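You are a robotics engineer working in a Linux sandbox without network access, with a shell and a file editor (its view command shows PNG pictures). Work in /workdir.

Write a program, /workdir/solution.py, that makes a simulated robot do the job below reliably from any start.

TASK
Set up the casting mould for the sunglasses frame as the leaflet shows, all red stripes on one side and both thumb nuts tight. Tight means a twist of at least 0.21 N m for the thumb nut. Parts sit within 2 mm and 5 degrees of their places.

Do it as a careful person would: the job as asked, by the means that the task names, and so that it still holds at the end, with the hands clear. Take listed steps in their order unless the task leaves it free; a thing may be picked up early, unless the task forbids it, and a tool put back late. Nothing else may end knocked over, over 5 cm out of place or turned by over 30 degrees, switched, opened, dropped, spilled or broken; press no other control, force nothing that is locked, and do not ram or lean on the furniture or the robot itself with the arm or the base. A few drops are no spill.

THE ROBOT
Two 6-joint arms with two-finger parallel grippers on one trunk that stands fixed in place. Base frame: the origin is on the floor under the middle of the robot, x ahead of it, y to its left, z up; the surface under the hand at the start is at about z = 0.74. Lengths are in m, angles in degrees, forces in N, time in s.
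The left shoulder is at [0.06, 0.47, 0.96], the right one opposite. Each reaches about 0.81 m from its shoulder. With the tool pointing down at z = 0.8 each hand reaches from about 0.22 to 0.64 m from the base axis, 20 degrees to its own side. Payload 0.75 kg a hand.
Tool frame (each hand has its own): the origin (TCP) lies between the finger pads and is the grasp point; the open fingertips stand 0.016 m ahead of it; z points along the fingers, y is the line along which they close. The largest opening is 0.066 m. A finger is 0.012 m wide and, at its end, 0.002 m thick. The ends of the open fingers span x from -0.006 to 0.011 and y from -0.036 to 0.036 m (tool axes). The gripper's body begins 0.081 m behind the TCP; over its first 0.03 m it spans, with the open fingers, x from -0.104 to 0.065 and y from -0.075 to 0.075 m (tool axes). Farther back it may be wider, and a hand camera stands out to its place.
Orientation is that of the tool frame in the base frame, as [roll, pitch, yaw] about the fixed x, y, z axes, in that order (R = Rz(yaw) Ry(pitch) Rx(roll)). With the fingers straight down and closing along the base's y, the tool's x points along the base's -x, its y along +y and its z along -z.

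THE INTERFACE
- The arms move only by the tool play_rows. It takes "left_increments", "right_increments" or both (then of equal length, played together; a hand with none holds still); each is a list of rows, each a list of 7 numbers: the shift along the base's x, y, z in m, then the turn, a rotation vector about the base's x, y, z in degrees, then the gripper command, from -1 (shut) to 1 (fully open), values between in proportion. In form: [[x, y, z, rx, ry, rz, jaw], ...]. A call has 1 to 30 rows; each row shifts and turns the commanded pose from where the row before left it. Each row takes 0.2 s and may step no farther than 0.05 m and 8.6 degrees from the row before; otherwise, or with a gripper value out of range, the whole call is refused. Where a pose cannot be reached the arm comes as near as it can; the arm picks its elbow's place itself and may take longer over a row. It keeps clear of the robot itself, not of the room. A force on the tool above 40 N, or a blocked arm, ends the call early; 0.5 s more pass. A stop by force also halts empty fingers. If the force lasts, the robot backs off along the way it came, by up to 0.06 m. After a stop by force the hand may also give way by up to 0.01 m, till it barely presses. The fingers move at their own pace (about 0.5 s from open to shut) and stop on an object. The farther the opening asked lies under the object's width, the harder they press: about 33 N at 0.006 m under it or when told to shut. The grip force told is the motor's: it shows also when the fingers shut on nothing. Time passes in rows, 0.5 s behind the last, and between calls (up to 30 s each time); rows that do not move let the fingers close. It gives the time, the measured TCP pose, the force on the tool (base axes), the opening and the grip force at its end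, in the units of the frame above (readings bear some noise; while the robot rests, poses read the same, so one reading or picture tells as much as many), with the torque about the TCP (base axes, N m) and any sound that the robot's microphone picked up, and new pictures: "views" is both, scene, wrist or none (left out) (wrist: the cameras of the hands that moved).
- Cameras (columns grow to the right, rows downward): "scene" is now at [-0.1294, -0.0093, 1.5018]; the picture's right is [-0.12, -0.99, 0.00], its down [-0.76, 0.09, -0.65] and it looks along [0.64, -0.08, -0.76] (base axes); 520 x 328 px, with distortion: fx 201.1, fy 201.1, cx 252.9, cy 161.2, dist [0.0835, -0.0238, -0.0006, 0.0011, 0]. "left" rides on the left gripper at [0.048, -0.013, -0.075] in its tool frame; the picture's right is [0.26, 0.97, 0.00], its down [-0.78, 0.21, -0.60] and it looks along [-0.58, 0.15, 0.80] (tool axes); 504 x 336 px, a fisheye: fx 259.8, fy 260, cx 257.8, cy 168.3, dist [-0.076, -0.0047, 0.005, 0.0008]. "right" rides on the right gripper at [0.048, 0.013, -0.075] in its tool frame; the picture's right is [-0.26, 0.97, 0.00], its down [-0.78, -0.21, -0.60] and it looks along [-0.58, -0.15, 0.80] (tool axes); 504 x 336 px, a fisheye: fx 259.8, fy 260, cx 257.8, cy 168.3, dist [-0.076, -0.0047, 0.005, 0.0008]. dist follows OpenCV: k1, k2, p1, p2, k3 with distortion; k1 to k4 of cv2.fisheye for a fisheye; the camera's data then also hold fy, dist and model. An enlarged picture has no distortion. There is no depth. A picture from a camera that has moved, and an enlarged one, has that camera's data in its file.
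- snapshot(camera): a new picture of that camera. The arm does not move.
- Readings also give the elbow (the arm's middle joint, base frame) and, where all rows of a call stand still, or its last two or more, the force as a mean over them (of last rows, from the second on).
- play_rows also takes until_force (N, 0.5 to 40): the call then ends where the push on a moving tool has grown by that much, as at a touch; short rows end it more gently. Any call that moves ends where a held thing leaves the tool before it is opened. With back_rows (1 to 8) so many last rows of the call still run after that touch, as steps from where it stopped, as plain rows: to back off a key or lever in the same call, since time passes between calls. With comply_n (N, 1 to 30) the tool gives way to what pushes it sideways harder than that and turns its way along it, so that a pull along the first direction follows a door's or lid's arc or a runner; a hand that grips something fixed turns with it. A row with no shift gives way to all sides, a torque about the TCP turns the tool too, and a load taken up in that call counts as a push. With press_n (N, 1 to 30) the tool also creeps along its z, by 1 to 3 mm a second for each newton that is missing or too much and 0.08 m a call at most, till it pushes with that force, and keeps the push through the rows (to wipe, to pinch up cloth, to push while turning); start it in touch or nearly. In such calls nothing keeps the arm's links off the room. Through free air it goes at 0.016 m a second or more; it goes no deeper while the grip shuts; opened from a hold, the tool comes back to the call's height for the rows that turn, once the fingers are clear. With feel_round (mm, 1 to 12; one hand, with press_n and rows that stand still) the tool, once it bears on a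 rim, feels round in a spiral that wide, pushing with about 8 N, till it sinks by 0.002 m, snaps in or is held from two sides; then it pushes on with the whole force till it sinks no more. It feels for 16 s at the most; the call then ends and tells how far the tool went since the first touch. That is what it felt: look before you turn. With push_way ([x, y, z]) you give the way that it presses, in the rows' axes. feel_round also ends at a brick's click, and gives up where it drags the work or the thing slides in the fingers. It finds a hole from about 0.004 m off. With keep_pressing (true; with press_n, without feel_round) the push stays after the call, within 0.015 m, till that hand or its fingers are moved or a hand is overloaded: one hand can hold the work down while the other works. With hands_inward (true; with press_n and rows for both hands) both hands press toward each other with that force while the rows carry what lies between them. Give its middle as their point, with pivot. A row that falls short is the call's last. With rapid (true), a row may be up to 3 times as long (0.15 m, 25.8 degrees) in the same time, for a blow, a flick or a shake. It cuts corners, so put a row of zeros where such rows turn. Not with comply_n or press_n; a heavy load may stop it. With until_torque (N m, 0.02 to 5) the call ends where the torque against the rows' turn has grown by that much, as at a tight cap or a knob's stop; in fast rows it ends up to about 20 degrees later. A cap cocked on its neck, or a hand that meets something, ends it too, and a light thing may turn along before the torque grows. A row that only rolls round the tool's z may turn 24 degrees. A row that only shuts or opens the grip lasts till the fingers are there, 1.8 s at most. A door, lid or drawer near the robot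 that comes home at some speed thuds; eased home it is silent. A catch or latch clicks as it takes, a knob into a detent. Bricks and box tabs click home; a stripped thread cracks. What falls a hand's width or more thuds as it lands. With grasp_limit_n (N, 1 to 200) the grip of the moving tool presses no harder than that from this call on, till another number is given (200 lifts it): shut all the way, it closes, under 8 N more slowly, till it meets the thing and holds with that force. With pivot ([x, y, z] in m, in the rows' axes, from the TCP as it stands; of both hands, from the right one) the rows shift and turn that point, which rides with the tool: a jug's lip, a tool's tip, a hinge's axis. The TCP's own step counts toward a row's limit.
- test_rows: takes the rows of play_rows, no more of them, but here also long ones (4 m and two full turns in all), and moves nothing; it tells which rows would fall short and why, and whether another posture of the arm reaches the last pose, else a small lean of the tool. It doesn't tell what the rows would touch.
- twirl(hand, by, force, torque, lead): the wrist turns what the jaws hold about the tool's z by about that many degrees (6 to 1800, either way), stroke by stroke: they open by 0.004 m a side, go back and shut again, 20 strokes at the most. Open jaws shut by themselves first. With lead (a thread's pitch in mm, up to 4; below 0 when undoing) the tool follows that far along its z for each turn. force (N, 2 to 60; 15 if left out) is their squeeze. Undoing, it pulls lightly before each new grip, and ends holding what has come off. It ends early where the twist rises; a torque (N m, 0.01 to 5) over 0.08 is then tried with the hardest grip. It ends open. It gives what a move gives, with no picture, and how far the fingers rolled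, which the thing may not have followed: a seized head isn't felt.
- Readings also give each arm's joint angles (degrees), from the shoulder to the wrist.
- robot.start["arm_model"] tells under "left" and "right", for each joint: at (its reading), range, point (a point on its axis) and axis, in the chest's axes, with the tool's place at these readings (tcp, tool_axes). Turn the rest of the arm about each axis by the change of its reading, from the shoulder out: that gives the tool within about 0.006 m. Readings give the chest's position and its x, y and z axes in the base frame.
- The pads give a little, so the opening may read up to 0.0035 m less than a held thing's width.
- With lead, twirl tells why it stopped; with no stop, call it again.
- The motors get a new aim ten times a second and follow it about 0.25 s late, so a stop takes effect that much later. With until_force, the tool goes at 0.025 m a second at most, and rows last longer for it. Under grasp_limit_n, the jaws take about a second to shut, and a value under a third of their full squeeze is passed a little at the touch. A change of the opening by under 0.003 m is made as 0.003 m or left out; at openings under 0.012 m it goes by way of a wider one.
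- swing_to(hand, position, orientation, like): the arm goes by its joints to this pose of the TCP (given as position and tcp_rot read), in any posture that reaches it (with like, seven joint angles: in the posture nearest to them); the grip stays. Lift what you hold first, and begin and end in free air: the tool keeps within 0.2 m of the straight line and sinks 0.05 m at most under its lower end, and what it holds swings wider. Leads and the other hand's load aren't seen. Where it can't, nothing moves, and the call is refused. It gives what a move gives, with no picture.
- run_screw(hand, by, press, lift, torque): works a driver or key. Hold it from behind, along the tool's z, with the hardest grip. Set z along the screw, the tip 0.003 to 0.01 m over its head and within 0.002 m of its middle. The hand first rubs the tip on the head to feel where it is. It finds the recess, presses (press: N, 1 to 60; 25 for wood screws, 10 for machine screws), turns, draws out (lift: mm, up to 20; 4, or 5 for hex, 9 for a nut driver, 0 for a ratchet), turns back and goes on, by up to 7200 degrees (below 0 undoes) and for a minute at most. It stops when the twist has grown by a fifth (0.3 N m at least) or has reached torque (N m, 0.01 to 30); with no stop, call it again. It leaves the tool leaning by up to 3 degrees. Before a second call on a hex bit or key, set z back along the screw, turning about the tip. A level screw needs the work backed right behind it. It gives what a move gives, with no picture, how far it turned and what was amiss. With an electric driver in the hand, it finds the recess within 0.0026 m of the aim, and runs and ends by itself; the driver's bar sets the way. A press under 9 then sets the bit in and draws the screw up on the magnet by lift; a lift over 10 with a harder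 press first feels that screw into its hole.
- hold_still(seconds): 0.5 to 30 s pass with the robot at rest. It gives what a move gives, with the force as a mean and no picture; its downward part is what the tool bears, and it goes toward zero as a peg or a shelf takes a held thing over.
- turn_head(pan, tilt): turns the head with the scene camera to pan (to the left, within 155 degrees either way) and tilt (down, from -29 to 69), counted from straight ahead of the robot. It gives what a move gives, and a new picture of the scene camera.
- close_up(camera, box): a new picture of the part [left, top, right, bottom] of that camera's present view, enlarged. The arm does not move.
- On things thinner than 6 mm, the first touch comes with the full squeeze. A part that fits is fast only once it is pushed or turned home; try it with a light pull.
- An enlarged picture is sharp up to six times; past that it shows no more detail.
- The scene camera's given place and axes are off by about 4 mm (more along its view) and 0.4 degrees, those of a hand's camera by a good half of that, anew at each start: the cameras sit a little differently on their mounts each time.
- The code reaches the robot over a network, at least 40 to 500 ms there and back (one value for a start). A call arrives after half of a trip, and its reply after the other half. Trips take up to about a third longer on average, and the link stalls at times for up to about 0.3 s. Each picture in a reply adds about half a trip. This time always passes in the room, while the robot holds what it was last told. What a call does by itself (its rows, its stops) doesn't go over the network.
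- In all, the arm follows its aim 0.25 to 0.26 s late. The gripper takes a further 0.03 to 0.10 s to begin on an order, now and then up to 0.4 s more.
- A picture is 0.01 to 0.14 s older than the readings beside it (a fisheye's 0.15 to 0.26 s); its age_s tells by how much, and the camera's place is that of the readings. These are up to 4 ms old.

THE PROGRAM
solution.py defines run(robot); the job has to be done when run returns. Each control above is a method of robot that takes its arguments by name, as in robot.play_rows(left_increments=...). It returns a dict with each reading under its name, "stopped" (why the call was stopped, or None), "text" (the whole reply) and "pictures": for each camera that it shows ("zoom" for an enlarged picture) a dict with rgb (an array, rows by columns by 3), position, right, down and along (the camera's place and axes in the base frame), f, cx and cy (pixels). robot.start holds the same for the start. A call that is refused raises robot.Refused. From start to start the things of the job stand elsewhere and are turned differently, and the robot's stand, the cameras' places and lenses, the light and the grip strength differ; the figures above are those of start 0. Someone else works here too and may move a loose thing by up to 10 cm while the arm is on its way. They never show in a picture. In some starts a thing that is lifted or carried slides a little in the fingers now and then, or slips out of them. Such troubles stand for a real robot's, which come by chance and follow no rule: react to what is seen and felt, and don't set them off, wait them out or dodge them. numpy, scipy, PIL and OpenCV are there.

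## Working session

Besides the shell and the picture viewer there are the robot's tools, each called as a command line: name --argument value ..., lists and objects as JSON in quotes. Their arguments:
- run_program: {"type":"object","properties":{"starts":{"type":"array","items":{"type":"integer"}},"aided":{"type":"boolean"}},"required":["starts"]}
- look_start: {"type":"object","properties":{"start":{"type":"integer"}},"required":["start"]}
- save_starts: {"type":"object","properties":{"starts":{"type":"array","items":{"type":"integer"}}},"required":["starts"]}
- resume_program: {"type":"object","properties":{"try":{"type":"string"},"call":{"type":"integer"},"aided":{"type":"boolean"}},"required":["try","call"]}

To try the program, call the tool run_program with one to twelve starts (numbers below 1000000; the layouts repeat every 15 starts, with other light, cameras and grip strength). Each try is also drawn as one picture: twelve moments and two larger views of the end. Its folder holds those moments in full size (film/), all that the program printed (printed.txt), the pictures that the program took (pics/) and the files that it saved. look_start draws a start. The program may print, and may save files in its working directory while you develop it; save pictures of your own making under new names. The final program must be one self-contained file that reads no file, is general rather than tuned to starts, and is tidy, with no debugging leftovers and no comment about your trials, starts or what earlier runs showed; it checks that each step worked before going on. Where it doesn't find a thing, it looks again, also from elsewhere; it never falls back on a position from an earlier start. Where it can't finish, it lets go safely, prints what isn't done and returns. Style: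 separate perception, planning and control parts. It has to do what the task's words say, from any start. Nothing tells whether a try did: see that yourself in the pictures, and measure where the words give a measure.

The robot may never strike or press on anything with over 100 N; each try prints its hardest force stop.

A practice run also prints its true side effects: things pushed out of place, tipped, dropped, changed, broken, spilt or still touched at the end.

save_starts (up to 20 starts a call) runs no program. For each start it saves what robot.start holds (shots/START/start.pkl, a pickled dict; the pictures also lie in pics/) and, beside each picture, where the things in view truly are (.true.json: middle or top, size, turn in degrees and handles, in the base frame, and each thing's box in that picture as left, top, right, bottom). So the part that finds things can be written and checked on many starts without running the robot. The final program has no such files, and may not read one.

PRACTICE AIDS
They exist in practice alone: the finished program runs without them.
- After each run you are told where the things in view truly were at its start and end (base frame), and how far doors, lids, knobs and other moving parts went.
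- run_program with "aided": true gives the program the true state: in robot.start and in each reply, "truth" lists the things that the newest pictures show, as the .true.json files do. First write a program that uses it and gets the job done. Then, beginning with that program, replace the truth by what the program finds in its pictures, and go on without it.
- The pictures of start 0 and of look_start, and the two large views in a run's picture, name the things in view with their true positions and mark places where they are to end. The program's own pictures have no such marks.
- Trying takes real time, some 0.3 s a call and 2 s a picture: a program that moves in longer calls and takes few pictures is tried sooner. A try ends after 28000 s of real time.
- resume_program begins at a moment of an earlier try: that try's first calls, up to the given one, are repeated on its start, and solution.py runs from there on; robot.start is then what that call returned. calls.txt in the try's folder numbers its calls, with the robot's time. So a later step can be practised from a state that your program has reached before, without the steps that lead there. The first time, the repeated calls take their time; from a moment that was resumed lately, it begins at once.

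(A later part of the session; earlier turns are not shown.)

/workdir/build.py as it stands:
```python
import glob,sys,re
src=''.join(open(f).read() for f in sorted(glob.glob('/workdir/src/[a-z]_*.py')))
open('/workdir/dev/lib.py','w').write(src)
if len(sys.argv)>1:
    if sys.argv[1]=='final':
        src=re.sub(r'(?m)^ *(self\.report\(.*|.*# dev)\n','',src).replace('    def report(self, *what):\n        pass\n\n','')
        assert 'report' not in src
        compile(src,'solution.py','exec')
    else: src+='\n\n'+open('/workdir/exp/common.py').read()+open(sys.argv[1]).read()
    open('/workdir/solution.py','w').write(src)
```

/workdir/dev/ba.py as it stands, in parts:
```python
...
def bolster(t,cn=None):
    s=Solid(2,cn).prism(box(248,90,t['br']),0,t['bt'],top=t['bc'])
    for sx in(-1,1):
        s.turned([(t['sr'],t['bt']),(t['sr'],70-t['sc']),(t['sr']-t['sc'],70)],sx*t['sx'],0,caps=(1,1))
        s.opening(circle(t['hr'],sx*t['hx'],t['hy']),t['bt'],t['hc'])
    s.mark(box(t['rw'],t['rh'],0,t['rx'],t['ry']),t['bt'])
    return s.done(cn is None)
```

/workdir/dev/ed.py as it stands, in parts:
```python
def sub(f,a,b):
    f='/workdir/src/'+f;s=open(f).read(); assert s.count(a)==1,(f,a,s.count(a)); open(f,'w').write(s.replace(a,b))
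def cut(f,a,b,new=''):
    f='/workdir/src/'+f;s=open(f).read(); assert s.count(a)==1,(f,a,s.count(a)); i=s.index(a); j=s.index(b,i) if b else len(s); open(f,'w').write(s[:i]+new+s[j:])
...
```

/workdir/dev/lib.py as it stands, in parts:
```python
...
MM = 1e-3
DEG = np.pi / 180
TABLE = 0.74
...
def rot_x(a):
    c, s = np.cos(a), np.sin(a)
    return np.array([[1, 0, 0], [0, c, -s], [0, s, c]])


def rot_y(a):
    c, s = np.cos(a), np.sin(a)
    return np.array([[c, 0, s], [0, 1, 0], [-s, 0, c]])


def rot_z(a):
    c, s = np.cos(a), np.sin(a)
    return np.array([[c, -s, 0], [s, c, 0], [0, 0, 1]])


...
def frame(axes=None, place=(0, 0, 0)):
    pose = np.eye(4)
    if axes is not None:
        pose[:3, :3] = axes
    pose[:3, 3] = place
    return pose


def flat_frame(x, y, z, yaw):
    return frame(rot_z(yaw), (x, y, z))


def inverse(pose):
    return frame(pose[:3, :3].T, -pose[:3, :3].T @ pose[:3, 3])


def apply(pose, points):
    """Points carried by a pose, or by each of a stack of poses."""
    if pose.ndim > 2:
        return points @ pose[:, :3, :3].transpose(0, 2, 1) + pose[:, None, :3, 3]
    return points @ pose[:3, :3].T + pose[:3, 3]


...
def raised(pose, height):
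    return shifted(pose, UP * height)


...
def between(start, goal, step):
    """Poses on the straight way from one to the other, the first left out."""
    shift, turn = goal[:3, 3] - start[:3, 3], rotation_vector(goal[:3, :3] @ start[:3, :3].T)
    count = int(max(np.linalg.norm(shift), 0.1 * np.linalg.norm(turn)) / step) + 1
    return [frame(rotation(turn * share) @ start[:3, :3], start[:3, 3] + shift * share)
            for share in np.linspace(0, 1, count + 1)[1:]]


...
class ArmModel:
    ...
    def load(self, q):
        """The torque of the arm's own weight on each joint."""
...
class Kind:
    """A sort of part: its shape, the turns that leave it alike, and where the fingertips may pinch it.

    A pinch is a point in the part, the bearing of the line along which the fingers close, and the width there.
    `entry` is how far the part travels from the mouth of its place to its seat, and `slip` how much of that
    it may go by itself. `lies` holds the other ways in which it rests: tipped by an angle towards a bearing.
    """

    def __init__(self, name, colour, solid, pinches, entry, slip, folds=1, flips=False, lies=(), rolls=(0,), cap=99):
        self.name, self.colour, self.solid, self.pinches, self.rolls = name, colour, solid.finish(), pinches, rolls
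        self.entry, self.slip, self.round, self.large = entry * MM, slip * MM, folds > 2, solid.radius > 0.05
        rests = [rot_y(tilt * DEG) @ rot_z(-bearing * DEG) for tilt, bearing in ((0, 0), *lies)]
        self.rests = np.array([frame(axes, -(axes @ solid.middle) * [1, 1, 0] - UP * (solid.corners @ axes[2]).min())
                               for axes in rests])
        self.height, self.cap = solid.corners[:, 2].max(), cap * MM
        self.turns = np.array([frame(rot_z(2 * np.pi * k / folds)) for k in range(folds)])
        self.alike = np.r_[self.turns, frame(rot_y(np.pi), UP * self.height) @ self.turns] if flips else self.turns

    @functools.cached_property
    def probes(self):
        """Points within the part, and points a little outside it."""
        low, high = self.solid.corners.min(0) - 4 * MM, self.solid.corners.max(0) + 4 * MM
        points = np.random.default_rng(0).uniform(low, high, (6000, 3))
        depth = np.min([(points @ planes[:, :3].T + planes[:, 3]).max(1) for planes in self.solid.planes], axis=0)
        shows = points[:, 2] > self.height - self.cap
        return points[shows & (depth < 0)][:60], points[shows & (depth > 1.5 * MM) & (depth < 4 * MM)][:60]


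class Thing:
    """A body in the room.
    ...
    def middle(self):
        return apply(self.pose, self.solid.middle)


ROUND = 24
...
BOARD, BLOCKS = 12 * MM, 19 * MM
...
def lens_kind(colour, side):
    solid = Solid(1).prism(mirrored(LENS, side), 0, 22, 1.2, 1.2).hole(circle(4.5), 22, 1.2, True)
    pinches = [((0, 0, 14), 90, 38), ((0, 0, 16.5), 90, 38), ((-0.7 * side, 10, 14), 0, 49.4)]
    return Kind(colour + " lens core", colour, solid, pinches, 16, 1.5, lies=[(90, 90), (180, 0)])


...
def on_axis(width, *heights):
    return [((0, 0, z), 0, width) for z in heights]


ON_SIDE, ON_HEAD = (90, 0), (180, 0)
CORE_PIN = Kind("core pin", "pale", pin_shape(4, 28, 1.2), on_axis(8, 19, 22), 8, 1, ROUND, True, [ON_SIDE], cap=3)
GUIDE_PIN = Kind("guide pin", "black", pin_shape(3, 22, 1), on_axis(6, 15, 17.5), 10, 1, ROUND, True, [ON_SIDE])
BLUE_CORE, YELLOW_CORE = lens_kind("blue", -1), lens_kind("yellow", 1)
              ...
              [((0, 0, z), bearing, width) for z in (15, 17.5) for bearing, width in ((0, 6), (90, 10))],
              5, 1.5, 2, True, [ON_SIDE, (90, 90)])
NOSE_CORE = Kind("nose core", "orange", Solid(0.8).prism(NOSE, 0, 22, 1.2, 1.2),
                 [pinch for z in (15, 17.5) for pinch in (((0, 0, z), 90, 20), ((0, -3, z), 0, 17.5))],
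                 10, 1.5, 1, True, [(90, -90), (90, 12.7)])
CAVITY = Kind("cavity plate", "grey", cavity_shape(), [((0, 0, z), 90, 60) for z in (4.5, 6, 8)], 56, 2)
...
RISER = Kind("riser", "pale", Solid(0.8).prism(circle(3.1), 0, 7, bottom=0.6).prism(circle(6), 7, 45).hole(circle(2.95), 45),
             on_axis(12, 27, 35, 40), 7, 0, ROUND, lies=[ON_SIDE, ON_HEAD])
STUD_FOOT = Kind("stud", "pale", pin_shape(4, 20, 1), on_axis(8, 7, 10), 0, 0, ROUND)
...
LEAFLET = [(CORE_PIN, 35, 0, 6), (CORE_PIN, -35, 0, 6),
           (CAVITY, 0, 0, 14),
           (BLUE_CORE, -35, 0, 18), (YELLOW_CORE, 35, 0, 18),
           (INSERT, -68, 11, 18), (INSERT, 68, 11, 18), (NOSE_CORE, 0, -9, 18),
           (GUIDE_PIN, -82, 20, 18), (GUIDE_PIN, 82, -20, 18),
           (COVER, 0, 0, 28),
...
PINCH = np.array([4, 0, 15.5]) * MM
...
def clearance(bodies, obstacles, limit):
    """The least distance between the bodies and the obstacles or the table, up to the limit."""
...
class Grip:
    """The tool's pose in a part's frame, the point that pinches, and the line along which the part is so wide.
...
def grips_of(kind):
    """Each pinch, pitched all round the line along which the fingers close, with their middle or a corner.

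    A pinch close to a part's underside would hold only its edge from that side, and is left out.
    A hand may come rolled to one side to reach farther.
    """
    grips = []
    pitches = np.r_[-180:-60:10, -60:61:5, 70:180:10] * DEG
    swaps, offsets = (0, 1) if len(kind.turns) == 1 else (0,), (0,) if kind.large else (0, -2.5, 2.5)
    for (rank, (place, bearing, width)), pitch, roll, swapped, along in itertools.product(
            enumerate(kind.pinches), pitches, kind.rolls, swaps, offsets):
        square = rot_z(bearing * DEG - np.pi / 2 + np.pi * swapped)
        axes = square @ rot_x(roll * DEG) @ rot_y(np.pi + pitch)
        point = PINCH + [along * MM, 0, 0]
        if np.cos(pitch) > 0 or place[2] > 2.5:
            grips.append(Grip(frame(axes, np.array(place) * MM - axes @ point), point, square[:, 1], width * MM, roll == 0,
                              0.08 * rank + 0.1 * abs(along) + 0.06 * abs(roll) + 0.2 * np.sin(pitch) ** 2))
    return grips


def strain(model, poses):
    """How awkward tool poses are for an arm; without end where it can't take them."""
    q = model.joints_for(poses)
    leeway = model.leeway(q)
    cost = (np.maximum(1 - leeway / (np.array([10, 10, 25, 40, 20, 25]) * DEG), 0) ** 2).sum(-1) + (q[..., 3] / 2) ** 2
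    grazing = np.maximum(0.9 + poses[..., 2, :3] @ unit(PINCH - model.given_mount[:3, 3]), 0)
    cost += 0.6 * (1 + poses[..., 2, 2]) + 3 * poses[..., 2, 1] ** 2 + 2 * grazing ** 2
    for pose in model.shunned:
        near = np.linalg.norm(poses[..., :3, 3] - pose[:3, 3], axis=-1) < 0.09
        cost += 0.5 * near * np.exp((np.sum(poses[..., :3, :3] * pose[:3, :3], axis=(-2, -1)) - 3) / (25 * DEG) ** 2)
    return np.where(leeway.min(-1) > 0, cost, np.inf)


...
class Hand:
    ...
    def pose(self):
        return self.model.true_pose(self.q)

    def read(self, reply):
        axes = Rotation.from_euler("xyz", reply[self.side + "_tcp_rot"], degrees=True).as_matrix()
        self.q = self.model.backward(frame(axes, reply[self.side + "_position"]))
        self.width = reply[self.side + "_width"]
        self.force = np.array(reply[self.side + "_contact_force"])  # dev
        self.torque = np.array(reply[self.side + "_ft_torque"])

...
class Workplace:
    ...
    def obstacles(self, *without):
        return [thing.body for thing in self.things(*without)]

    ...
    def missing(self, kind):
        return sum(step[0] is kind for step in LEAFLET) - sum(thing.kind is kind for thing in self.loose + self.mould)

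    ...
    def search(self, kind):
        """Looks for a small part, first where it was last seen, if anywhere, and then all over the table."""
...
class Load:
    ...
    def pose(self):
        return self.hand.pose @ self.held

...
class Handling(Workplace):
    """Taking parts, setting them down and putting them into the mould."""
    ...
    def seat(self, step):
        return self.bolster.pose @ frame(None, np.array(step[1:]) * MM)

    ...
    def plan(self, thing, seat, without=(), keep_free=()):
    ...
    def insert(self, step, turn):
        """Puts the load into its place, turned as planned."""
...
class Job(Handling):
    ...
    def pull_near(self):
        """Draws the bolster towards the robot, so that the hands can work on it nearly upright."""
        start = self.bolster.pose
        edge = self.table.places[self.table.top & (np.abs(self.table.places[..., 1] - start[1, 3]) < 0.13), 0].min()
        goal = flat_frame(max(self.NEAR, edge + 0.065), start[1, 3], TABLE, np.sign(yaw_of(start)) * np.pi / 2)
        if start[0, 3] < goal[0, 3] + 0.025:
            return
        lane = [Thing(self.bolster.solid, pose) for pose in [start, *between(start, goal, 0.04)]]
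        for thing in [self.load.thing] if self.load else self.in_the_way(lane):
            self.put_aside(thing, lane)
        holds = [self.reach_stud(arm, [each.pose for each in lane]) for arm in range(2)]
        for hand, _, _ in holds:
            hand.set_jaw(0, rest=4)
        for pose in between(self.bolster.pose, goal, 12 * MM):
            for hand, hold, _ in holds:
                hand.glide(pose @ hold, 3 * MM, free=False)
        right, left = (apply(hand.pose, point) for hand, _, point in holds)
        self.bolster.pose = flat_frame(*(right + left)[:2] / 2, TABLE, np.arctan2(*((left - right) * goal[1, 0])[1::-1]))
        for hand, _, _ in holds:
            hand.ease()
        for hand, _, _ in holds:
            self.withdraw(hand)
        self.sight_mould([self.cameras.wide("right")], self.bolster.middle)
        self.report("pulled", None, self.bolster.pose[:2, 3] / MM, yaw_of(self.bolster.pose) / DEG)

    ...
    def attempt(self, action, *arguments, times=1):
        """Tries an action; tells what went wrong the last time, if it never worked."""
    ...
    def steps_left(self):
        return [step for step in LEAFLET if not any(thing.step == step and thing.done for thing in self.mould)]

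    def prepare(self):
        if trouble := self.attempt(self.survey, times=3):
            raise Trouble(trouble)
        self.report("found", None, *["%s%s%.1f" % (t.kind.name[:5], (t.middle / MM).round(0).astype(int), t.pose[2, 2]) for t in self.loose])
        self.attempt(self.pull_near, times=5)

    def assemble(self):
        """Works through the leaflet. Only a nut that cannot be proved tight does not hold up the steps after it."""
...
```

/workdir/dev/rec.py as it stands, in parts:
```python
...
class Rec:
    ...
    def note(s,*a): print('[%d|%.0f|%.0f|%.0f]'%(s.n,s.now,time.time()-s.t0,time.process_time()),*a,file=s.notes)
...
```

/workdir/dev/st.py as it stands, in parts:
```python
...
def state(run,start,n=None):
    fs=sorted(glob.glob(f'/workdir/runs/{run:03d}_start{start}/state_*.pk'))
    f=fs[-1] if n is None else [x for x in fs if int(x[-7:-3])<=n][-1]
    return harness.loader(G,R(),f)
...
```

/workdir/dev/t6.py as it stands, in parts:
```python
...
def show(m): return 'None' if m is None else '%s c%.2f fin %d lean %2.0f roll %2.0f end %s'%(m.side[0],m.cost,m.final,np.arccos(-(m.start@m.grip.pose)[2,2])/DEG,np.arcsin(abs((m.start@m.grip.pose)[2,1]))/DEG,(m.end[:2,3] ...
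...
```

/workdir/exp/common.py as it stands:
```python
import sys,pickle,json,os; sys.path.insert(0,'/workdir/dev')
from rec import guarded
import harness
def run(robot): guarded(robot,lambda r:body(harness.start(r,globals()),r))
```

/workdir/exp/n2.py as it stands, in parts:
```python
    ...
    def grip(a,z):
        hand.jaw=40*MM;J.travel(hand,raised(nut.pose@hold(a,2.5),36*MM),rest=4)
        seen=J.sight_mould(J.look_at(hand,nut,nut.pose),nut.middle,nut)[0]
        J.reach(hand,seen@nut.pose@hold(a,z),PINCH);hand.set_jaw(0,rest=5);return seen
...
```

View /workdir/v/a.png

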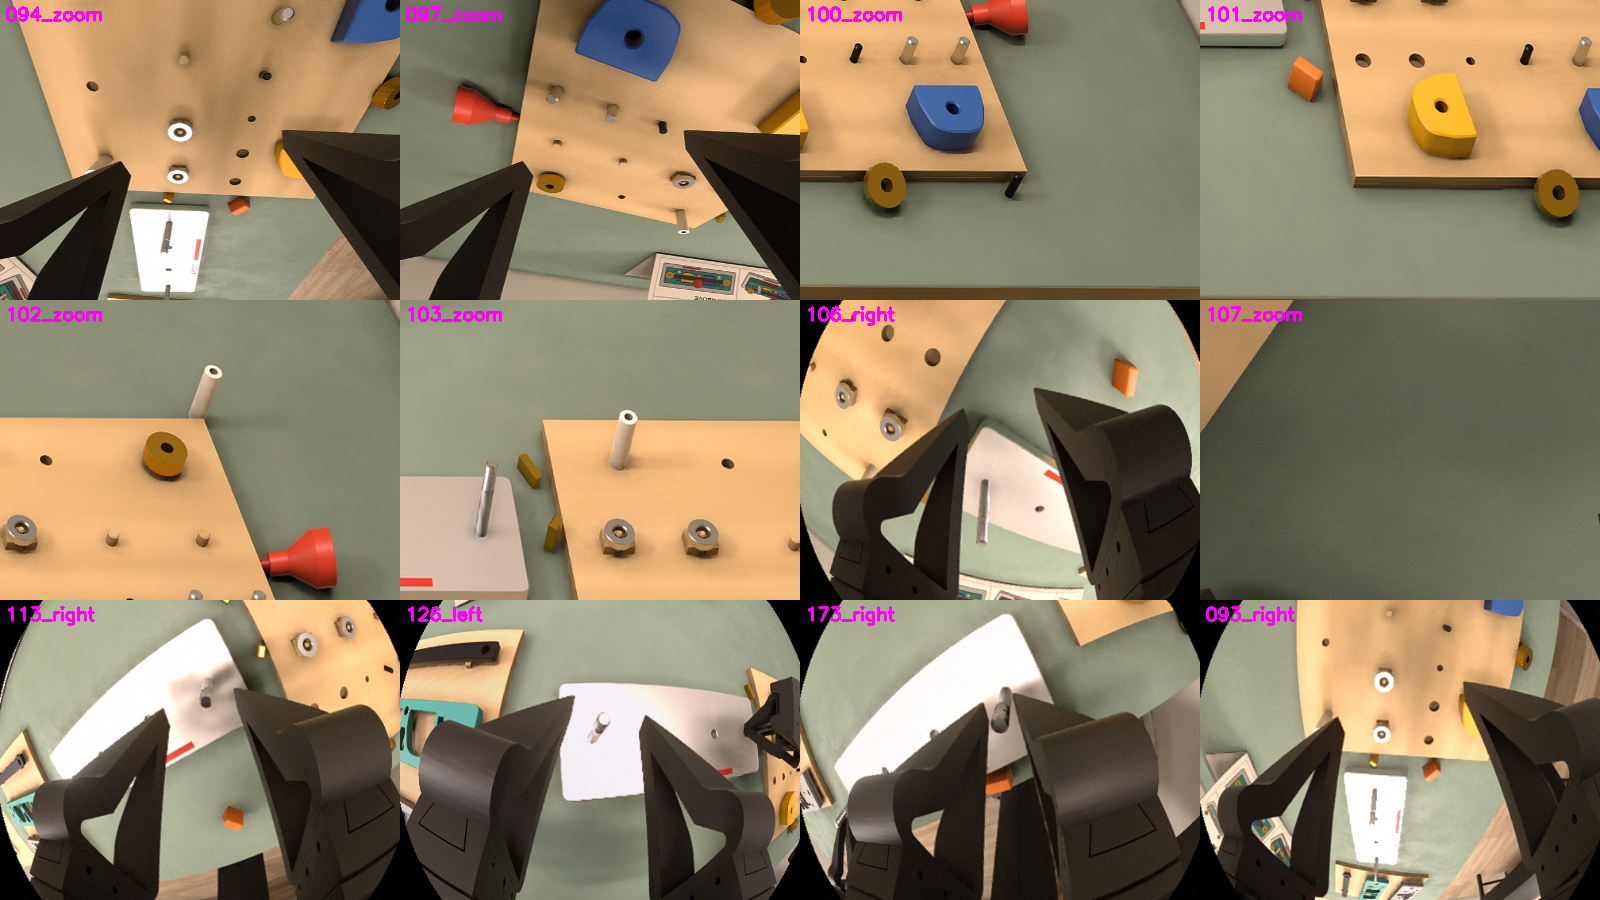

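```bash
cd /workdir && cat > dev/t11.py <<'EOF'
from st import *
import re,time
def at(run,start,what):
    s=open(f'/workdir/runs/{run:03d}_start{start}/notes.txt').read()
    return int(re.search(r'\[(\d+)\|[\d|]+\] +step +\d+ '+what,s).group(1))
for what in ('nose core','hinge insert','guide pin','riser','thumb nut','funnel','blue lens','washer'):
    J=state(41,222,at(41,222,what));step=J.steps_left()[0];kind=step[0]
    th=next(t for t in J.loose if t.kind is kind);out=[];t0=time.time();n=0
    for rest in kind.rests:
        row=''
        for yaw in range(0,360,45):
            p=frame(rot_z(yaw*DEG))@rest
            c=apply(p,kind.solid.corners)
            th.pose=J.bolster.pose@frame(None,(50*MM,-45.3*MM-c[:,1].max(),0))@p
            m=J.plan(th,J.seat(step));n+=1
            row+='-' if m is None else 'E' if abs(m.grip.line[2])>.9 else 'o'
        out.append(row)
    print(what,' '.join(out),'%.1fs'%((time.time()-t0)/n),flush=True)
EOF
cd dev && timeout 500 python3 t11.py
```

```text
nose core oooooooo -ooo-ooo -ooo-ooo 0.7s
hinge insert oooooooo -ooo-ooo -ooo-ooo 1.5s
guide pin oooooooo -ooo-ooo 1.8s
riser oooooooo -ooo-ooo oooooooo 0.4s
thumb nut oooooooo oooooooo oooooooo 0.2s
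funnel oooooooo oooooooo oooooooo 0.2s
blue lens oooooooo -ooo-ooo oooooooo 0.4s
washer oooooooo 0.9s
```

```bash
cd /workdir && cat > /tmp/e3.py <<'EOF'
import sys;sys.path.insert(0,'/workdir/dev')
from ed import *
cut('f_plan.py','''    A pinch close to a part's underside would''','''def strain(model, poses):''','''    A pinch close to a part's underside would hold only its edge from that side, and is left out.
    A hand may come rolled to one side to reach farther. A pinch by the two ends is the last resort.
    """
    pinches = [(place, rot_z(bearing * DEG + turn), width, 0.08 * rank)
               for rank, (place, bearing, width) in enumerate(kind.pinches)
               for turn in (-np.pi / 2, np.pi / 2)[:1 + (len(kind.turns) == 1)]]
    pinches += [((*kind.ends, kind.height / 2 / MM), rot_x(turn), kind.height / MM, 4)
                for turn in (-np.pi / 2, np.pi / 2) if kind.ends]
    grips, pitches = [], np.r_[-180:-60:10, -60:61:5, 70:180:10] * DEG
    for (place, square, width, cost), pitch, roll, along in itertools.product(
            pinches, pitches, kind.rolls, (0,) if kind.large else (0, -2.5, 2.5)):
        axes, point = square @ rot_x(roll * DEG) @ rot_y(np.pi + pitch), PINCH + [along * MM, 0, 0]
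        if np.cos(pitch) > 0 or place[2] > 2.5:
            grips.append(Grip(frame(axes, np.array(place) * MM - axes @ point), point, square[:, 1], width * MM, roll == 0,
                              cost + 0.1 * abs(along) + 0.06 * abs(roll) + 0.2 * np.sin(pitch) ** 2))
    return grips


''')
sub('c_parts.py','''    it may go by itself. `lies` holds the other ways in which it rests: tipped by an angle towards a bearing.
''','''    it may go by itself. `lies` holds the other ways in which it rests: tipped by an angle towards a bearing.
    `ends` is where its top and its bottom can be pinched while it lies. Of a sunk part only the `cap` may show.
''')
sub('c_parts.py','''flips=False, lies=(), rolls=(0,), cap=99):''','''flips=False, lies=(), ends=(), rolls=(0,), cap=99):''')
sub('c_parts.py','''self.height, self.cap = solid.corners[:, 2].max(), cap * MM''','''self.height, self.ends, self.cap = solid.corners[:, 2].max(), ends, cap * MM''')
sub('c_parts.py','''lies=[(90, 90), (180, 0)])''','''lies=[(90, 90), (180, 0)], ends=(0, -10))''')
sub('c_parts.py','''ON_SIDE, ON_HEAD = (90, 0), (180, 0)
''','''ON_SIDE, ON_HEAD, AXIS = (90, 0), (180, 0), (0, 0)
''')
sub('c_parts.py','''[ON_SIDE], cap=3)''','''[ON_SIDE], AXIS, cap=3)''')
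sub('c_parts.py','''ROUND, True, [ON_SIDE])''','''ROUND, True, [ON_SIDE], AXIS)''')
sub('c_parts.py','''[ON_SIDE, (90, 90)])''','''[ON_SIDE, (90, 90)], AXIS)''')
sub('c_parts.py','''[(90, -90), (90, 12.7)])''','''[(90, -90), (90, 12.7)], AXIS)''')
sub('c_parts.py','''on_axis(12, 27, 35, 40), 7, 0, ROUND, lies=[ON_SIDE, ON_HEAD])''','''on_axis(12, 27, 35, 40), 7, 0, ROUND, lies=[ON_SIDE, ON_HEAD], ends=AXIS)''')
sub('j_job.py','''        lane = [Thing(self.bolster.solid, pose) for pose in [start, *between(start, goal, 0.04)]]
''','''        for kind in [kind for kind in self.lost if self.missing(kind) and not self.load]:
            self.search(kind)
        lane = [Thing(self.bolster.solid, pose) for pose in [start, *between(start, goal, 0.04)]]
''')
EOF
python3 /tmp/e3.py && python3 build.py && awk 'length>130{print FILENAME": "FNR}' dev/lib.py; cd dev && timeout 550 python3 t11.py
```

```text
dev/lib.py: 2042
dev/lib.py: 2317
nose core oooooooo EoooEooo EoooEooo 1.0s
hinge insert oooooooo EoooEooo EoooEooo 2.8s
guide pin oooooooo EoooEooo 4.5s
riser oooooooo EoooEooo oooooooo 0.7s
thumb nut oooooooo oooooooo oooooooo 0.3s
funnel oooooooo oooooooo oooooooo 0.2s
blue lens oooooooo EooEEooo oooooooo 0.4s
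washer oooooooo 0.9s
```

```bash
cd /workdir && cat > exp/e.py <<'EOF'
def body(J,r):
    G=globals();plan=Handling.plan;St=Station;used=set()
    def plan_(s,thing,seat,*a,**k):
        lies=abs(thing.pose[2,2])<.3 and thing.kind.ends and not s.load and id(thing) not in used
        if lies:
            gs=grips_of(thing.kind);old=[g.cost for g in gs]
            for g in gs: g.cost+=0 if abs(g.line[2])>.9 else 6
        try: return plan(s,thing,seat,*a,**k)
        finally:
            if lies:
                for g,c in zip(gs,old): g.cost=c
    Handling.plan=plan_;pd=Handling.put_down
    def pd_(s,pose):
        r.note('PUT',s.load.thing.kind.name,'ends' if abs(s.load.grip.line[2])>.9 else 'side');used.add(id(s.load.thing));return pd(s,pose)
    Handling.put_down=pd_
    try:
        J.prepare();G['LEAFLET'][:]=G['LEAFLET'][:10]
        J.assemble()
    except Trouble as t: r.note('FAILED',t)
    J.attempt(J.clear_hands,times=3)
    r.note('DONE' if not J.steps_left() else 'NOT DONE %s'%[LEAFLET.index(s) for s in J.steps_left()])
EOF
python3 build.py exp/e.py; cat dev/rec.py | head -50
```

```text
import pickle,time,traceback,numpy as np,cv2,os,sys
def packed(r):
    r=dict(r);r.pop('truth',None)
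    if r.get('pictures'): r['pictures']={k:{**p,'rgb':cv2.imencode('.jpg',p['rgb'],[1,96,cv2.IMWRITE_JPEG_SAMPLING_FACTOR,cv2.IMWRITE_JPEG_SAMPLING_FACTOR_444])[1]} for k,p in r['pictures'].items()}
    return r
class Rec:
    """records every call of the robot"""
    def __init__(s,robot):
        s._r=robot;s.start=robot.start;s.Refused=robot.Refused;s.tag='';s.t0=time.time();s.notes=open('notes.txt','w',buffering=1);s.now=robot.start.get('time',0)
        s.f=open('log.pk','wb');s.n=0;s.last=dict(name='start',tag='',r=packed(robot.start));s.truth=robot.start.get('truth');s.all_truth={}
    def note(s,*a): print('[%d|%.0f|%.0f|%.0f]'%(s.n,s.now,time.time()-s.t0,time.process_time()),*a,file=s.notes)
    def mark(s,**kw): s.last.update(kw)
    def show(s,name,im): cv2.imwrite('dbg_%04d_%s.jpg'%(s.n,name),im[...,::-1],[1,88])
    def flush(s): pickle.dump(s.last,s.f);s.f.flush()
    def __getattr__(s,name):
        def f(**kw):
            r=getattr(s._r,name)(**kw);s.now=r.get('time',s.now);s.flush();s.n+=1;s.truth=r.get('truth') or s.truth
            for t in r.get('truth') or (): s.all_truth[t['name'],tuple(t['centre'])]=t
            s.last=dict(name=name,tag=s.tag,kw=kw,r=packed(r),wall=time.time()-s.t0)
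            if r.get('stopped'): s.note('STOPPED',name,r['stopped'])
            snd=[l for l in r['text'].split('\n') if 'sound' in l or 'heard' in l]
            if snd: s.note('SOUND',snd)
            return r
        return f
def guarded(robot,body):
    np.set_printoptions(precision=2,suppress=True,linewidth=200);cv2.setNumThreads(1)
    r=Rec(robot);r.note(os.getcwd())
    try: body(r)
    except BaseException: r.note('FAIL',' < '.join('%s:%d'%(f.name,f.lineno) for f in traceback.extract_tb(sys.exc_info()[2])[:1:-1]),repr(sys.exc_info()[1]))
    finally: r.note('end RSS',__import__('resource').getrusage(0).ru_maxrss//1024);r.flush()
```

run_program --starts '[240,252]' --aided true

```text
start 240: the program ran to its end; ended at 1416 s after 597 calls; force stops 0; side effects: none; picture: runs/044_start240/film.png
truly, at the start (base frame, m): cavity plate middle [0.435, 0.284, 0.766], turned -105.0 degrees; cover plate middle [0.529, 0.258, 0.765], turned -105.0 degrees; clamp bar middle [0.606, 0.237, 0.763], turned -105.0 degrees; blue lens core middle [0.607, -0.424, 0.763], turned 152.0 degrees; yellow lens core middle [0.407, -0.251, 0.763], turned -90.0 degrees; nose core middle [0.569, -0.207, 0.763], turned 34.0 degrees; hinge insert middle [0.464, -0.223, 0.756], turned -90.0 degrees; vent riser middle [0.632, -0.25, 0.762], turned -142.0 degrees; hinge insert middle [0.367, -0.288, 0.751], turned -149.0 degrees; guide pin middle [0.366, -0.247, 0.751], turned -177.0 degrees; thick washer middle [0.521, -0.289, 0.761], turned -90.0 degrees; vent riser middle [0.45, -0.459, 0.762], turned -7.0 degrees; pouring funnel middle [0.587, -0.325, 0.767], turned -90.0 degrees; thumb nut middle [0.547, -0.384, 0.759], turned 96.0 degrees; thumb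 nut middle [0.45, -0.344, 0.759], turned -130.0 degrees; right mould parts board middle [0.499, -0.325, 0.751], turned -90.0 degrees
truly, at the end (base frame, m): cavity plate middle [0.4, -0.046, 0.761], turned -92.0 degrees; cover plate middle [0.529, 0.258, 0.765], turned -105.0 degrees; clamp bar middle [0.606, 0.237, 0.763], turned -105.0 degrees; blue lens core middle [0.401, -0.012, 0.769], turned -92.0 degrees; yellow lens core middle [0.398, -0.08, 0.769], turned -92.0 degrees; nose core middle [0.39, -0.046, 0.769], turned -93.0 degrees; hinge insert middle [0.407, -0.115, 0.77], turned -92.0 degrees; guide pin middle [0.376, -0.127, 0.769], turned -154.0 degrees; thick washer middle [0.519, -0.233, 0.761], turned -90.0 degrees; vent riser middle [0.632, -0.25, 0.762], turned -142.0 degrees; hinge insert middle [0.413, 0.022, 0.769], turned 87.0 degrees; guide pin middle [0.423, 0.035, 0.769], turned 72.0 degrees; core pin middle [0.402, -0.011, 0.76], turned -103.0 degrees; thick washer middle [0.519, -0.289, 0.761], turned -90.0 degrees; vent riser middle [0.45, -0.459, 0.762], turned -7.0 degrees; pouring funnel middle [0.585, -0.325, 0.767], turned -90.0 degrees
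Setback: the guide pin does not go into its place.

start 252: the program ran to its end; ended at 1258 s after 668 calls; force stops 0; side effects: none; picture: runs/044_start252/film.png
truly, at the start (base frame, m): cavity plate middle [0.504, 0.232, 0.766], turned -101.0 degrees; cover plate middle [0.599, 0.212, 0.765], turned -101.0 degrees; clamp bar middle [0.678, 0.197, 0.763], turned -101.0 degrees; blue lens core middle [0.457, -0.449, 0.763], turned -90.0 degrees; yellow lens core middle [0.462, -0.315, 0.763], turned -176.0 degrees; nose core middle [0.501, -0.228, 0.75], turned 140.0 degrees; guide pin middle [0.414, -0.487, 0.751], turned 29.0 degrees; thick washer middle [0.571, -0.283, 0.761], turned -90.0 degrees; vent riser middle [0.637, -0.297, 0.767], turned -90.0 degrees; vent riser middle [0.681, -0.499, 0.762], turned 101.0 degrees; pouring funnel middle [0.557, -0.524, 0.752], turned -6.0 degrees; thumb nut middle [0.633, -0.456, 0.759], turned -110.0 degrees; thumb nut middle [0.413, -0.389, 0.75], turned 91.0 degrees; bolster plate middle [0.579, -0.095, 0.775], turned -90.0 degrees; right mould parts board middle [0.549, -0.375, 0.751], turned -90.0 degrees; left mould parts board middle [0.588, 0.215, 0.749], turned -101.0 degrees
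truly, at the end (base frame, m): cavity plate middle [0.422, -0.093, 0.761], turned -91.0 degrees; cover plate middle [0.6, 0.212, 0.765], turned -101.0 degrees; clamp bar middle [0.678, 0.197, 0.763], turned -101.0 degrees; blue lens core middle [0.422, -0.059, 0.769], turned -91.0 degrees; yellow lens core middle [0.422, -0.127, 0.769], turned -91.0 degrees; nose core middle [0.413, -0.093, 0.769], turned 89.0 degrees; hinge insert middle [0.432, -0.161, 0.77], turned -91.0 degrees; guide pin middle [0.401, -0.175, 0.769], turned 134.0 degrees; thick washer middle [0.571, -0.283, 0.761], turned -90.0 degrees; vent riser middle [0.637, -0.297, 0.767], turned -90.0 degrees; hinge insert middle [0.434, -0.025, 0.769], turned -90.0 degrees; guide pin middle [0.443, -0.011, 0.769], turned 159.0 degrees; core pin middle [0.423, -0.058, 0.76], turned -91.0 degrees; thick washer middle [0.571, -0.339, 0.761], turned -90.0 degrees; vent riser middle [0.681, -0.499, 0.762], turned 101.0 degrees; pouring funnel middle [0.557, -0.524, 0.752], turned -6.0 degrees
```

```bash
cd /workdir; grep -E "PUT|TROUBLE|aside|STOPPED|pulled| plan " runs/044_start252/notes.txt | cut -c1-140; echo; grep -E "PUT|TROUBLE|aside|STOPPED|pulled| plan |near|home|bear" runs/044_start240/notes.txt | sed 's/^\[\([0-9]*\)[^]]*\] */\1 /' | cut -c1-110
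```

```text
[85|145|154|59]   aside nose core right cost 5.35 w22 final True lean 0>0 q [ 33.  30. 108.   3.  41. -58.] end [ 381. -248.  750.]
[99|205|182|60]   aside nose core right cost 1.35 w22 final True lean 90>1 q [-16.  23. 122.   2.  34.  94.] end [ 403. -561.  750.]
[99|205|182|60] PUT nose core ends
[170|362|319|71]   pulled  [418.37 -90.89] -90.39327997898582
[170|362|319|71]   plan core pin right cost 0.60 w8 final True lean 0>0 q [  43.   42.   81.    3.   57. -138.] end [ 418. -126.  746.]
[202|428|363|73]   plan core pin right cost 0.60 w8 final True lean 0>0 q [  48.   51.   62.    3.   66. -133.] end [419. -56. 746.]
[246|507|414|76]   plan cavity plate left cost 1.19 w60 final True lean 35>35 q [ -51.   61.   54.  -32.   40. -119.] end [419. -91. 754.]
[293|595|499|79]   plan blue lens core right cost 0.60 w38 final True lean 0>0 q [ 48.  50.  63.   3.  67. 137.] end [419. -58. 758.]
[330|658|547|82]   plan yellow lens core right cost 0.60 w38 final True lean 0>0 q [ 43.  42.  80.   3.  58. -48.] end [ 419. -127.  758.]
[367|722|611|96]   plan hinge insert right cost 0.84 w10 final True lean 5>5 q [ 48.  56.  52.   6.  68. -44.] end [431. -24. 758.]
[402|788|669|106]   plan hinge insert right cost 22.75 w6 final False lean 20>20 q [ -7.  40.  93. -13.  62. 141.] end [ 476. -553.  745.]
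[417|820|690|110] PUT hinge insert side
[429|850|710|111]   plan hinge insert right cost 3.20 w6 final False lean 45>45 q [  2.  53.  76. -28.  86. -37.] end [ 468. -560.  740.]
[445|873|725|112] PUT hinge insert side
[458|900|744|113]   plan hinge insert right cost 0.68 w10 final True lean 0>0 q [ 39.  38.  86.   3.  55. 128.] end [ 429. -160.  758.]
[499|972|812|118]   plan nose core right cost 2.84 w18 final False lean 45>45 q [  6.  37. 111. -41.  64. 147.] end [ 392. -558.  740.]
[515|998|827|119] PUT nose core side
[526|1021|842|119]   plan nose core right cost 0.62 w20 final True lean 0>0 q [ 46.  44.  75.   3.  61. 135.] end [411. -92. 758.]
[558|1074|885|122]   plan guide pin right cost 0.71 w6 final True lean 10>10 q [ 47.  55.  53.  10.  64. 133.] end [440. -11. 758.]
[594|1138|947|125]   plan guide pin right cost 0.60 w6 final True lean 0>0 q [  40.   34.   95.    3.   51. -141.] end [ 399. -174.  758.]

138 pulled  [400.37 -42.51] -92.32159166074297
138 plan core pin right cost 0.60 w8 final True lean 0>0 q [  51.   45.   74.   -3.   60. -129.] end [399. -77
163 near  [-0.13 -0.24  2.77] [ 0.31 -0.17 -0.12]
165 bear  0.7 3 [ 0.2  -1.81  5.18] [-0.11 -0.06 -0.14]
168 home  [ 0.34 -0.26  1.18] [-0.02 -0.02  0.04]
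174 plan core pin right cost 0.66 w8 final True lean 10>10 q [ 53.  51.  64.   2.  56. -23.] end [402.  -7. 74
195 near  [0.32 0.21 4.7 ] [ 0.02 -0.15  0.28]
198 home  [ 0.11 -0.24  1.32] [-0.24  0.21  0.09]
213 plan cavity plate left cost 0.76 w60 final True lean 15>15 q [ -53.   58.   52.  -11.   59. -135.] end [40
240 near  [ 0.29 -0.3   4.41] [-0.7  -0.62 -0.31]
242 bear  0.7 3 [ 0.08 -0.07 55.  ] [-0.59 -0.53 -0.14]
243 bear  1.3 3 [-0.57  0.57 52.68] [-0.47 -0.25  0.08]
245 bear  0.7 3 [ 0.01 -0.83 50.4 ] [-0.59 -0.43 -0.26]
247 bear  0.7 3 [-0.58  0.6  46.96] [-0.28 -0.35  0.01]
249 bear  0.7 3 [ 0.44 -1.14 47.69] [-0.49 -0.53 -0.04]
250 bear  1.3 3 [-0.36 -0.18 45.96] [-0.27 -0.16  0.06]
251 bear  0.7 7 [-0.98  0.21 42.02] [ 0.04 -0.08  0.03]
254 bear  0.7 3 [ 0.74 -0.75 36.66] [-0.27 -0.16  0.05]
256 bear  0.7 3 [ 0.52 -1.25 35.48] [-0.37 -0.16  0.05]
257 bear  1.3 3 [-0.13  0.24 33.13] [-0.06  0.02  0.1 ]
259 bear  0.7 3 [ 0.24 -0.72 31.18] [-0.37 -0.16 -0.05]
260 bear  1.3 3 [ 0.27 -0.8  31.17] [-0.27 -0.26 -0.02]
261 bear  0.7 7 [-0.7   0.07 28.14] [-0.06  0.02  0.  ]
263 bear  0.7 3 [ 0.35 -0.81 25.86] [-0.27 -0.16 -0.05]
266 bear  0.7 3 [ 1.47 -1.77 24.52] [-0.69 -0.52 -0.25]
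267 bear  1.3 3 [ 0.5  -0.88 23.68] [-0.37 -0.25 -0.23]
268 bear  0.7 7 [ 0.58 -0.88 21.88] [-0.37 -0.16 -0.15]
269 bear  2 3 [ 0.57 -0.27 20.28] [-0.37 -0.16 -0.25]
271 bear  0.7 3 [ 0.56 -1.53 19.79] [-0.48 -0.34 -0.2 ]
272 bear  1.3 3 [ 0.33 -0.47 18.77] [-0.27 -0.26 -0.23]
273 bear  0.7 7 [-0.72  0.57 14.35] [-0.16 -0.07 -0.18]
275 bear  0.7 3 [ 0.71 -1.5  14.2 ] [-0.49 -0.44 -0.08]
276 bear  1.3 3 [ 0.8  -1.53 13.61] [-0.58 -0.43 -0.18]
277 bear  0.7 7 [ 0.5  -0.97 10.69] [-0.39 -0.44 -0.18]
279 bear  0.7 3 [ 0.45 -0.68 10.69] [-0.39 -0.44 -0.18]
280 bear  1.3 3 [ 0.98 -1.74 11.31] [-0.59 -0.53 -0.15]
281 bear  0.7 7 [ 0.06 -0.38  7.99] [-0.39 -0.44 -0.08]
283 bear  0.7 3 [ 1.84 -2.85  9.07] [-1.01 -0.79 -0.08]
284 bear  1.3 3 [ 1.25 -1.88  8.24] [-0.79 -0.52 -0.15]
285 bear  0.7 7 [ 1.09 -2.03  7.02] [-0.6  -0.62 -0.13]
286 bear  2 3 [ 1.32 -2.59  6.45] [-0.8  -0.71 -0.  ]
287 bear  2.8 3 [ 0.47 -1.5   4.8 ] [-0.49 -0.53 -0.06]
289 bear  0.7 3 [ 1.24 -2.17  5.36] [-0.9  -0.61 -0.13]
290 bear  1.3 3 [ 0.81 -2.24  4.94] [-0.79 -0.52 -0.15]
291 bear  0.7 7 [ 0.83 -1.48  2.52] [-0.59 -0.53 -0.06]
293 bear  0.6 4 [ 0.9  -2.2   1.95] [-0.8  -0.61 -0.03]
294 bear  0.6 9 [ 0.9  -2.12  0.96] [-0.89 -0.51  0.14]
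295 home  [ 0.53 -1.13  1.33] [-0.69 -0.52  0.14]
301 plan blue lens core right cost 0.62 w38 final True lean 5>5 q [ 53.  54.  55.   1.  66. -37.] end [403. -1
322 near  [0.29 0.09 3.86] [ 0.46 -0.18  0.01]
326 home  [ 0.1  -0.32  0.07] [-0.56  0.12 -0.01]
332 plan yellow lens core right cost 0.60 w38 final True lean 0>0 q [ 50.  44.  75.  -3.  60. 140.] end [400. 
353 near  [-0.13  0.26  3.68] [ 0.18 -0.04 -0.2 ]
358 home  [ 0.45  0.22 -0.17] [-0.14  0.02  0.22]
364 plan hinge insert right cost 1.01 w10 final True lean 10>10 q [ 53.  57.  49.   4.  65. 141.] end [415.  2
390 near  [-0.52 -0.69  0.84] [ 0.04  0.1  -0.09]
392 bear  0.7 3 [1.64 0.73 3.66] [ 0.34 -0.31  0.12]
393 bear  1.3 3 [ 0.92 -1.02  2.72] [ 0.04 -0.11 -0.04]
395 bear  0.6 4 [ 0.63 -0.5   2.43] [ 0.05 -0.11  0.16]
396 bear  0.6 9 [1.01 0.03 0.33] [ 0.14 -0.21  0.13]
397 home  [0.72 0.02 0.23] [ 0.14 -0.21  0.02]
407 plan hinge insert right cost 0.68 w10 final True lean 0>0 q [ 46.  41.  82.  -3.  57. 137.] end [ 409. -11
429 near  [-0.14  0.16  3.66] [-0.51  0.56  0.01]
431 bear  0.7 3 [ 0.97 -0.37  3.26] [-0.51  0.64 -0.01]
432 bear  1.3 3 [ 0.97 -0.33  2.55] [-0.62  0.65 -0.21]
434 bear  0.6 4 [0.37 0.02 1.03] [-0.72  0.64  0.08]
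435 home  [0.36 0.01 1.03] [-0.72  0.64  0.08]
441 plan nose core right cost 0.65 w20 final True lean 5>5 q [ 54.  52.  60.  -6.  72. 145.] end [392. -45. 75
464 near  [-0.3   0.08  2.81] [-0.12  0.09  0.  ]
468 bear  0.7 3 [ 0.81 -1.08  1.39] [-0.34  0.09 -0.34]
469 home  [ 0.68  0.05 -0.11] [-0.33  0.08 -0.04]
476 plan guide pin right cost 0.86 w6 final True lean 15>15 q [ 52.  58.  48.   8.  61. 139.] end [424.  36. 7
500 near  [-0.25 -0.1   2.84] [-0.36  0.43 -0.18]
502 bear  0.7 3 [0.34 1.29 9.2 ] [ 0.04  0.22 -0.07]
503 bear  1.3 3 [0.42 1.24 9.18] [-0.06  0.22 -0.06]
504 bear  0.7 7 [-0.25  0.92  9.09] [-0.16  0.51 -0.07]
504 TROUBLE  the guide pin does not go into its place
515 near  [ 0.35 -0.13  3.27] [ 0.18  0.01 -0.21]
517 bear  0.7 3 [ 1.42 -0.63  7.27] [-0.13 -0.28 -0.11]
519 bear  0.7 3 [ 0.98 -0.96  2.88] [-0.21 -0.1   0.14]
521 home  [ 0.45 -0.21 -0.6 ] [-0.12 -0.01  0.05]
527 plan guide pin right cost 0.60 w6 final True lean 0>0 q [  49.   36.   91.   -3.   53. -131.] end [ 378. -
553 near  [0.17 0.24 3.22] [ 0.03 -0.06  0.14]
555 bear  0.7 3 [0.01 0.09 9.62] [-0.11  0.13 -0.37]
556 bear  1.3 3 [-0.32 -0.27  8.32] [-0.19  0.17 -0.08]
557 bear  0.7 7 [-0.38 -0.46  6.71] [-0.37  0.28 -0.18]
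560 bear  0.6 4 [-0.03 -0.09  1.02] [-0.33  0.35 -0.31]
561 home  [-0.03 -0.07  1.02] [-0.33  0.35 -0.11]
```

```bash
cd /workdir/dev && cat > t12.py <<'EOF'
from st import *
import re,time,sys,itertools
rng=np.random.default_rng(int(sys.argv[1]));T0=time.time();bad=n=0
runs=[(41,222),(41,213),(41,210),(41,221),(39,113),(39,119),(39,130),(39,124)]
while time.time()-T0<420:
    run,start=runs[rng.integers(len(runs))]
    s=open(f'/workdir/runs/{run:03d}_start{start}/notes.txt').read()
    steps={}
    for c,k in re.findall(r'\[(\d+)\|[\d|]+\] +step +(\d+) ',s): steps.setdefault(int(k),int(c))
    k=rng.choice([k for k in steps if not LEAFLET[k][0].large])
    J=state(run,start,steps[k]);step=LEAFLET[k];kind=step[0];J.lost={}
    ths=[t for t in J.loose if t.kind is kind]
    if not ths or J.load: continue
    th=ths[0];mode=rng.choice(['moved','dropped'])
    for _ in range(200):
        a=rng.uniform(0,6.3);base=th.middle[:2] if mode=='moved' else J.seat(step)[:2,3]
        xy=base+rng.uniform(.04,.1)*np.array([np.cos(a),np.sin(a)])
        cell=tuple(((xy-J.table.CORNER)/J.table.CELL).astype(int))
        if not J.table.top[cell]: continue
        ok=False
        for h in (0,BOARD):
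            p=flat_frame(*xy,TABLE+h,rng.uniform(0,6.3))@kind.rests[rng.integers(len(kind.rests))]
            on=abs(apply(inverse(J.boards[0].pose),p[:3,3])[:2]).max()<.115
            if (h>0)==on and clearance([(kind.solid,raised(p,.6*MM))],J.obstacles(th),.3*MM)>.1*MM: ok=True;break
        if ok: break
    else: continue
    th.pose=p;seat=J.seat(step);n+=1
    m=J.plan(th,seat)
    if m is None:
        res=any(np.linalg.norm(th.middle-o.middle)<.08+o.solid.radius and o is not th and J.plan(th,seat,[o]) and J.plan(o,None) for o in J.loose)
        bad+=not res
        print(start,kind.name,mode,(th.middle/MM).round(),'up %.1f'%p[2,2],'NEIGHBOUR' if res else 'NONE','bolster',(J.bolster.pose[:2,3]/MM).round(),'board',(J.boards[0].pose[:2,3]/MM).round(),flush=True)
print('n',n,'bad',bad)
EOF
(OMP_NUM_THREADS=1 python3 t12.py 1 > /tmp/a1.txt 2>&1 &) ; OMP_NUM_THREADS=1 python3 t12.py 2 > /tmp/a2.txt 2>&1; sleep 20; cat /tmp/a1.txt /tmp/a2.txt
```

```text
213 core pin moved [ 736. -194.  754.] up 1.0 NEIGHBOUR bolster [466. -42.] board [ 555. -324.]
213 washer dropped [522.  12. 742.] up 1.0 NONE bolster [463. -42.] board [ 555. -324.]
213 riser moved [ 734. -113.  762.] up -1.0 NONE bolster [435. -42.] board [ 555. -324.]
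113 guide pin dropped [351.  -8. 743.] up 0.0 NONE bolster [402. -45.] board [ 499. -325.]
n 381 bad 3
213 core pin moved [ 777. -179.  754.] up 1.0 NONE bolster [466. -42.] board [ 555. -324.]
222 hinge insert moved [ 711. -238.  751.] up 1.0 NONE bolster [413. -94.] board [ 547. -374.]
213 core pin moved [ 755. -202.  744.] up 0.0 NONE bolster [466. -42.] board [ 555. -324.]
222 guide pin moved [ 417. -424.  743.] up 0.0 NONE bolster [413. -93.] board [ 547. -374.]
213 riser moved [732. -99. 746.] up 0.0 NONE bolster [435. -42.] board [ 555. -324.]
n 371 bad 5
```

```bash
cd /workdir && python3 build.py final && cp solution.py dev/final_045.py && awk 'length>130{print FILENAME": "FNR}' solution.py; grep -c report solution.py; diff dev/final_043.py solution.py | grep -c '^[<>]'
```

```text
0
42
```

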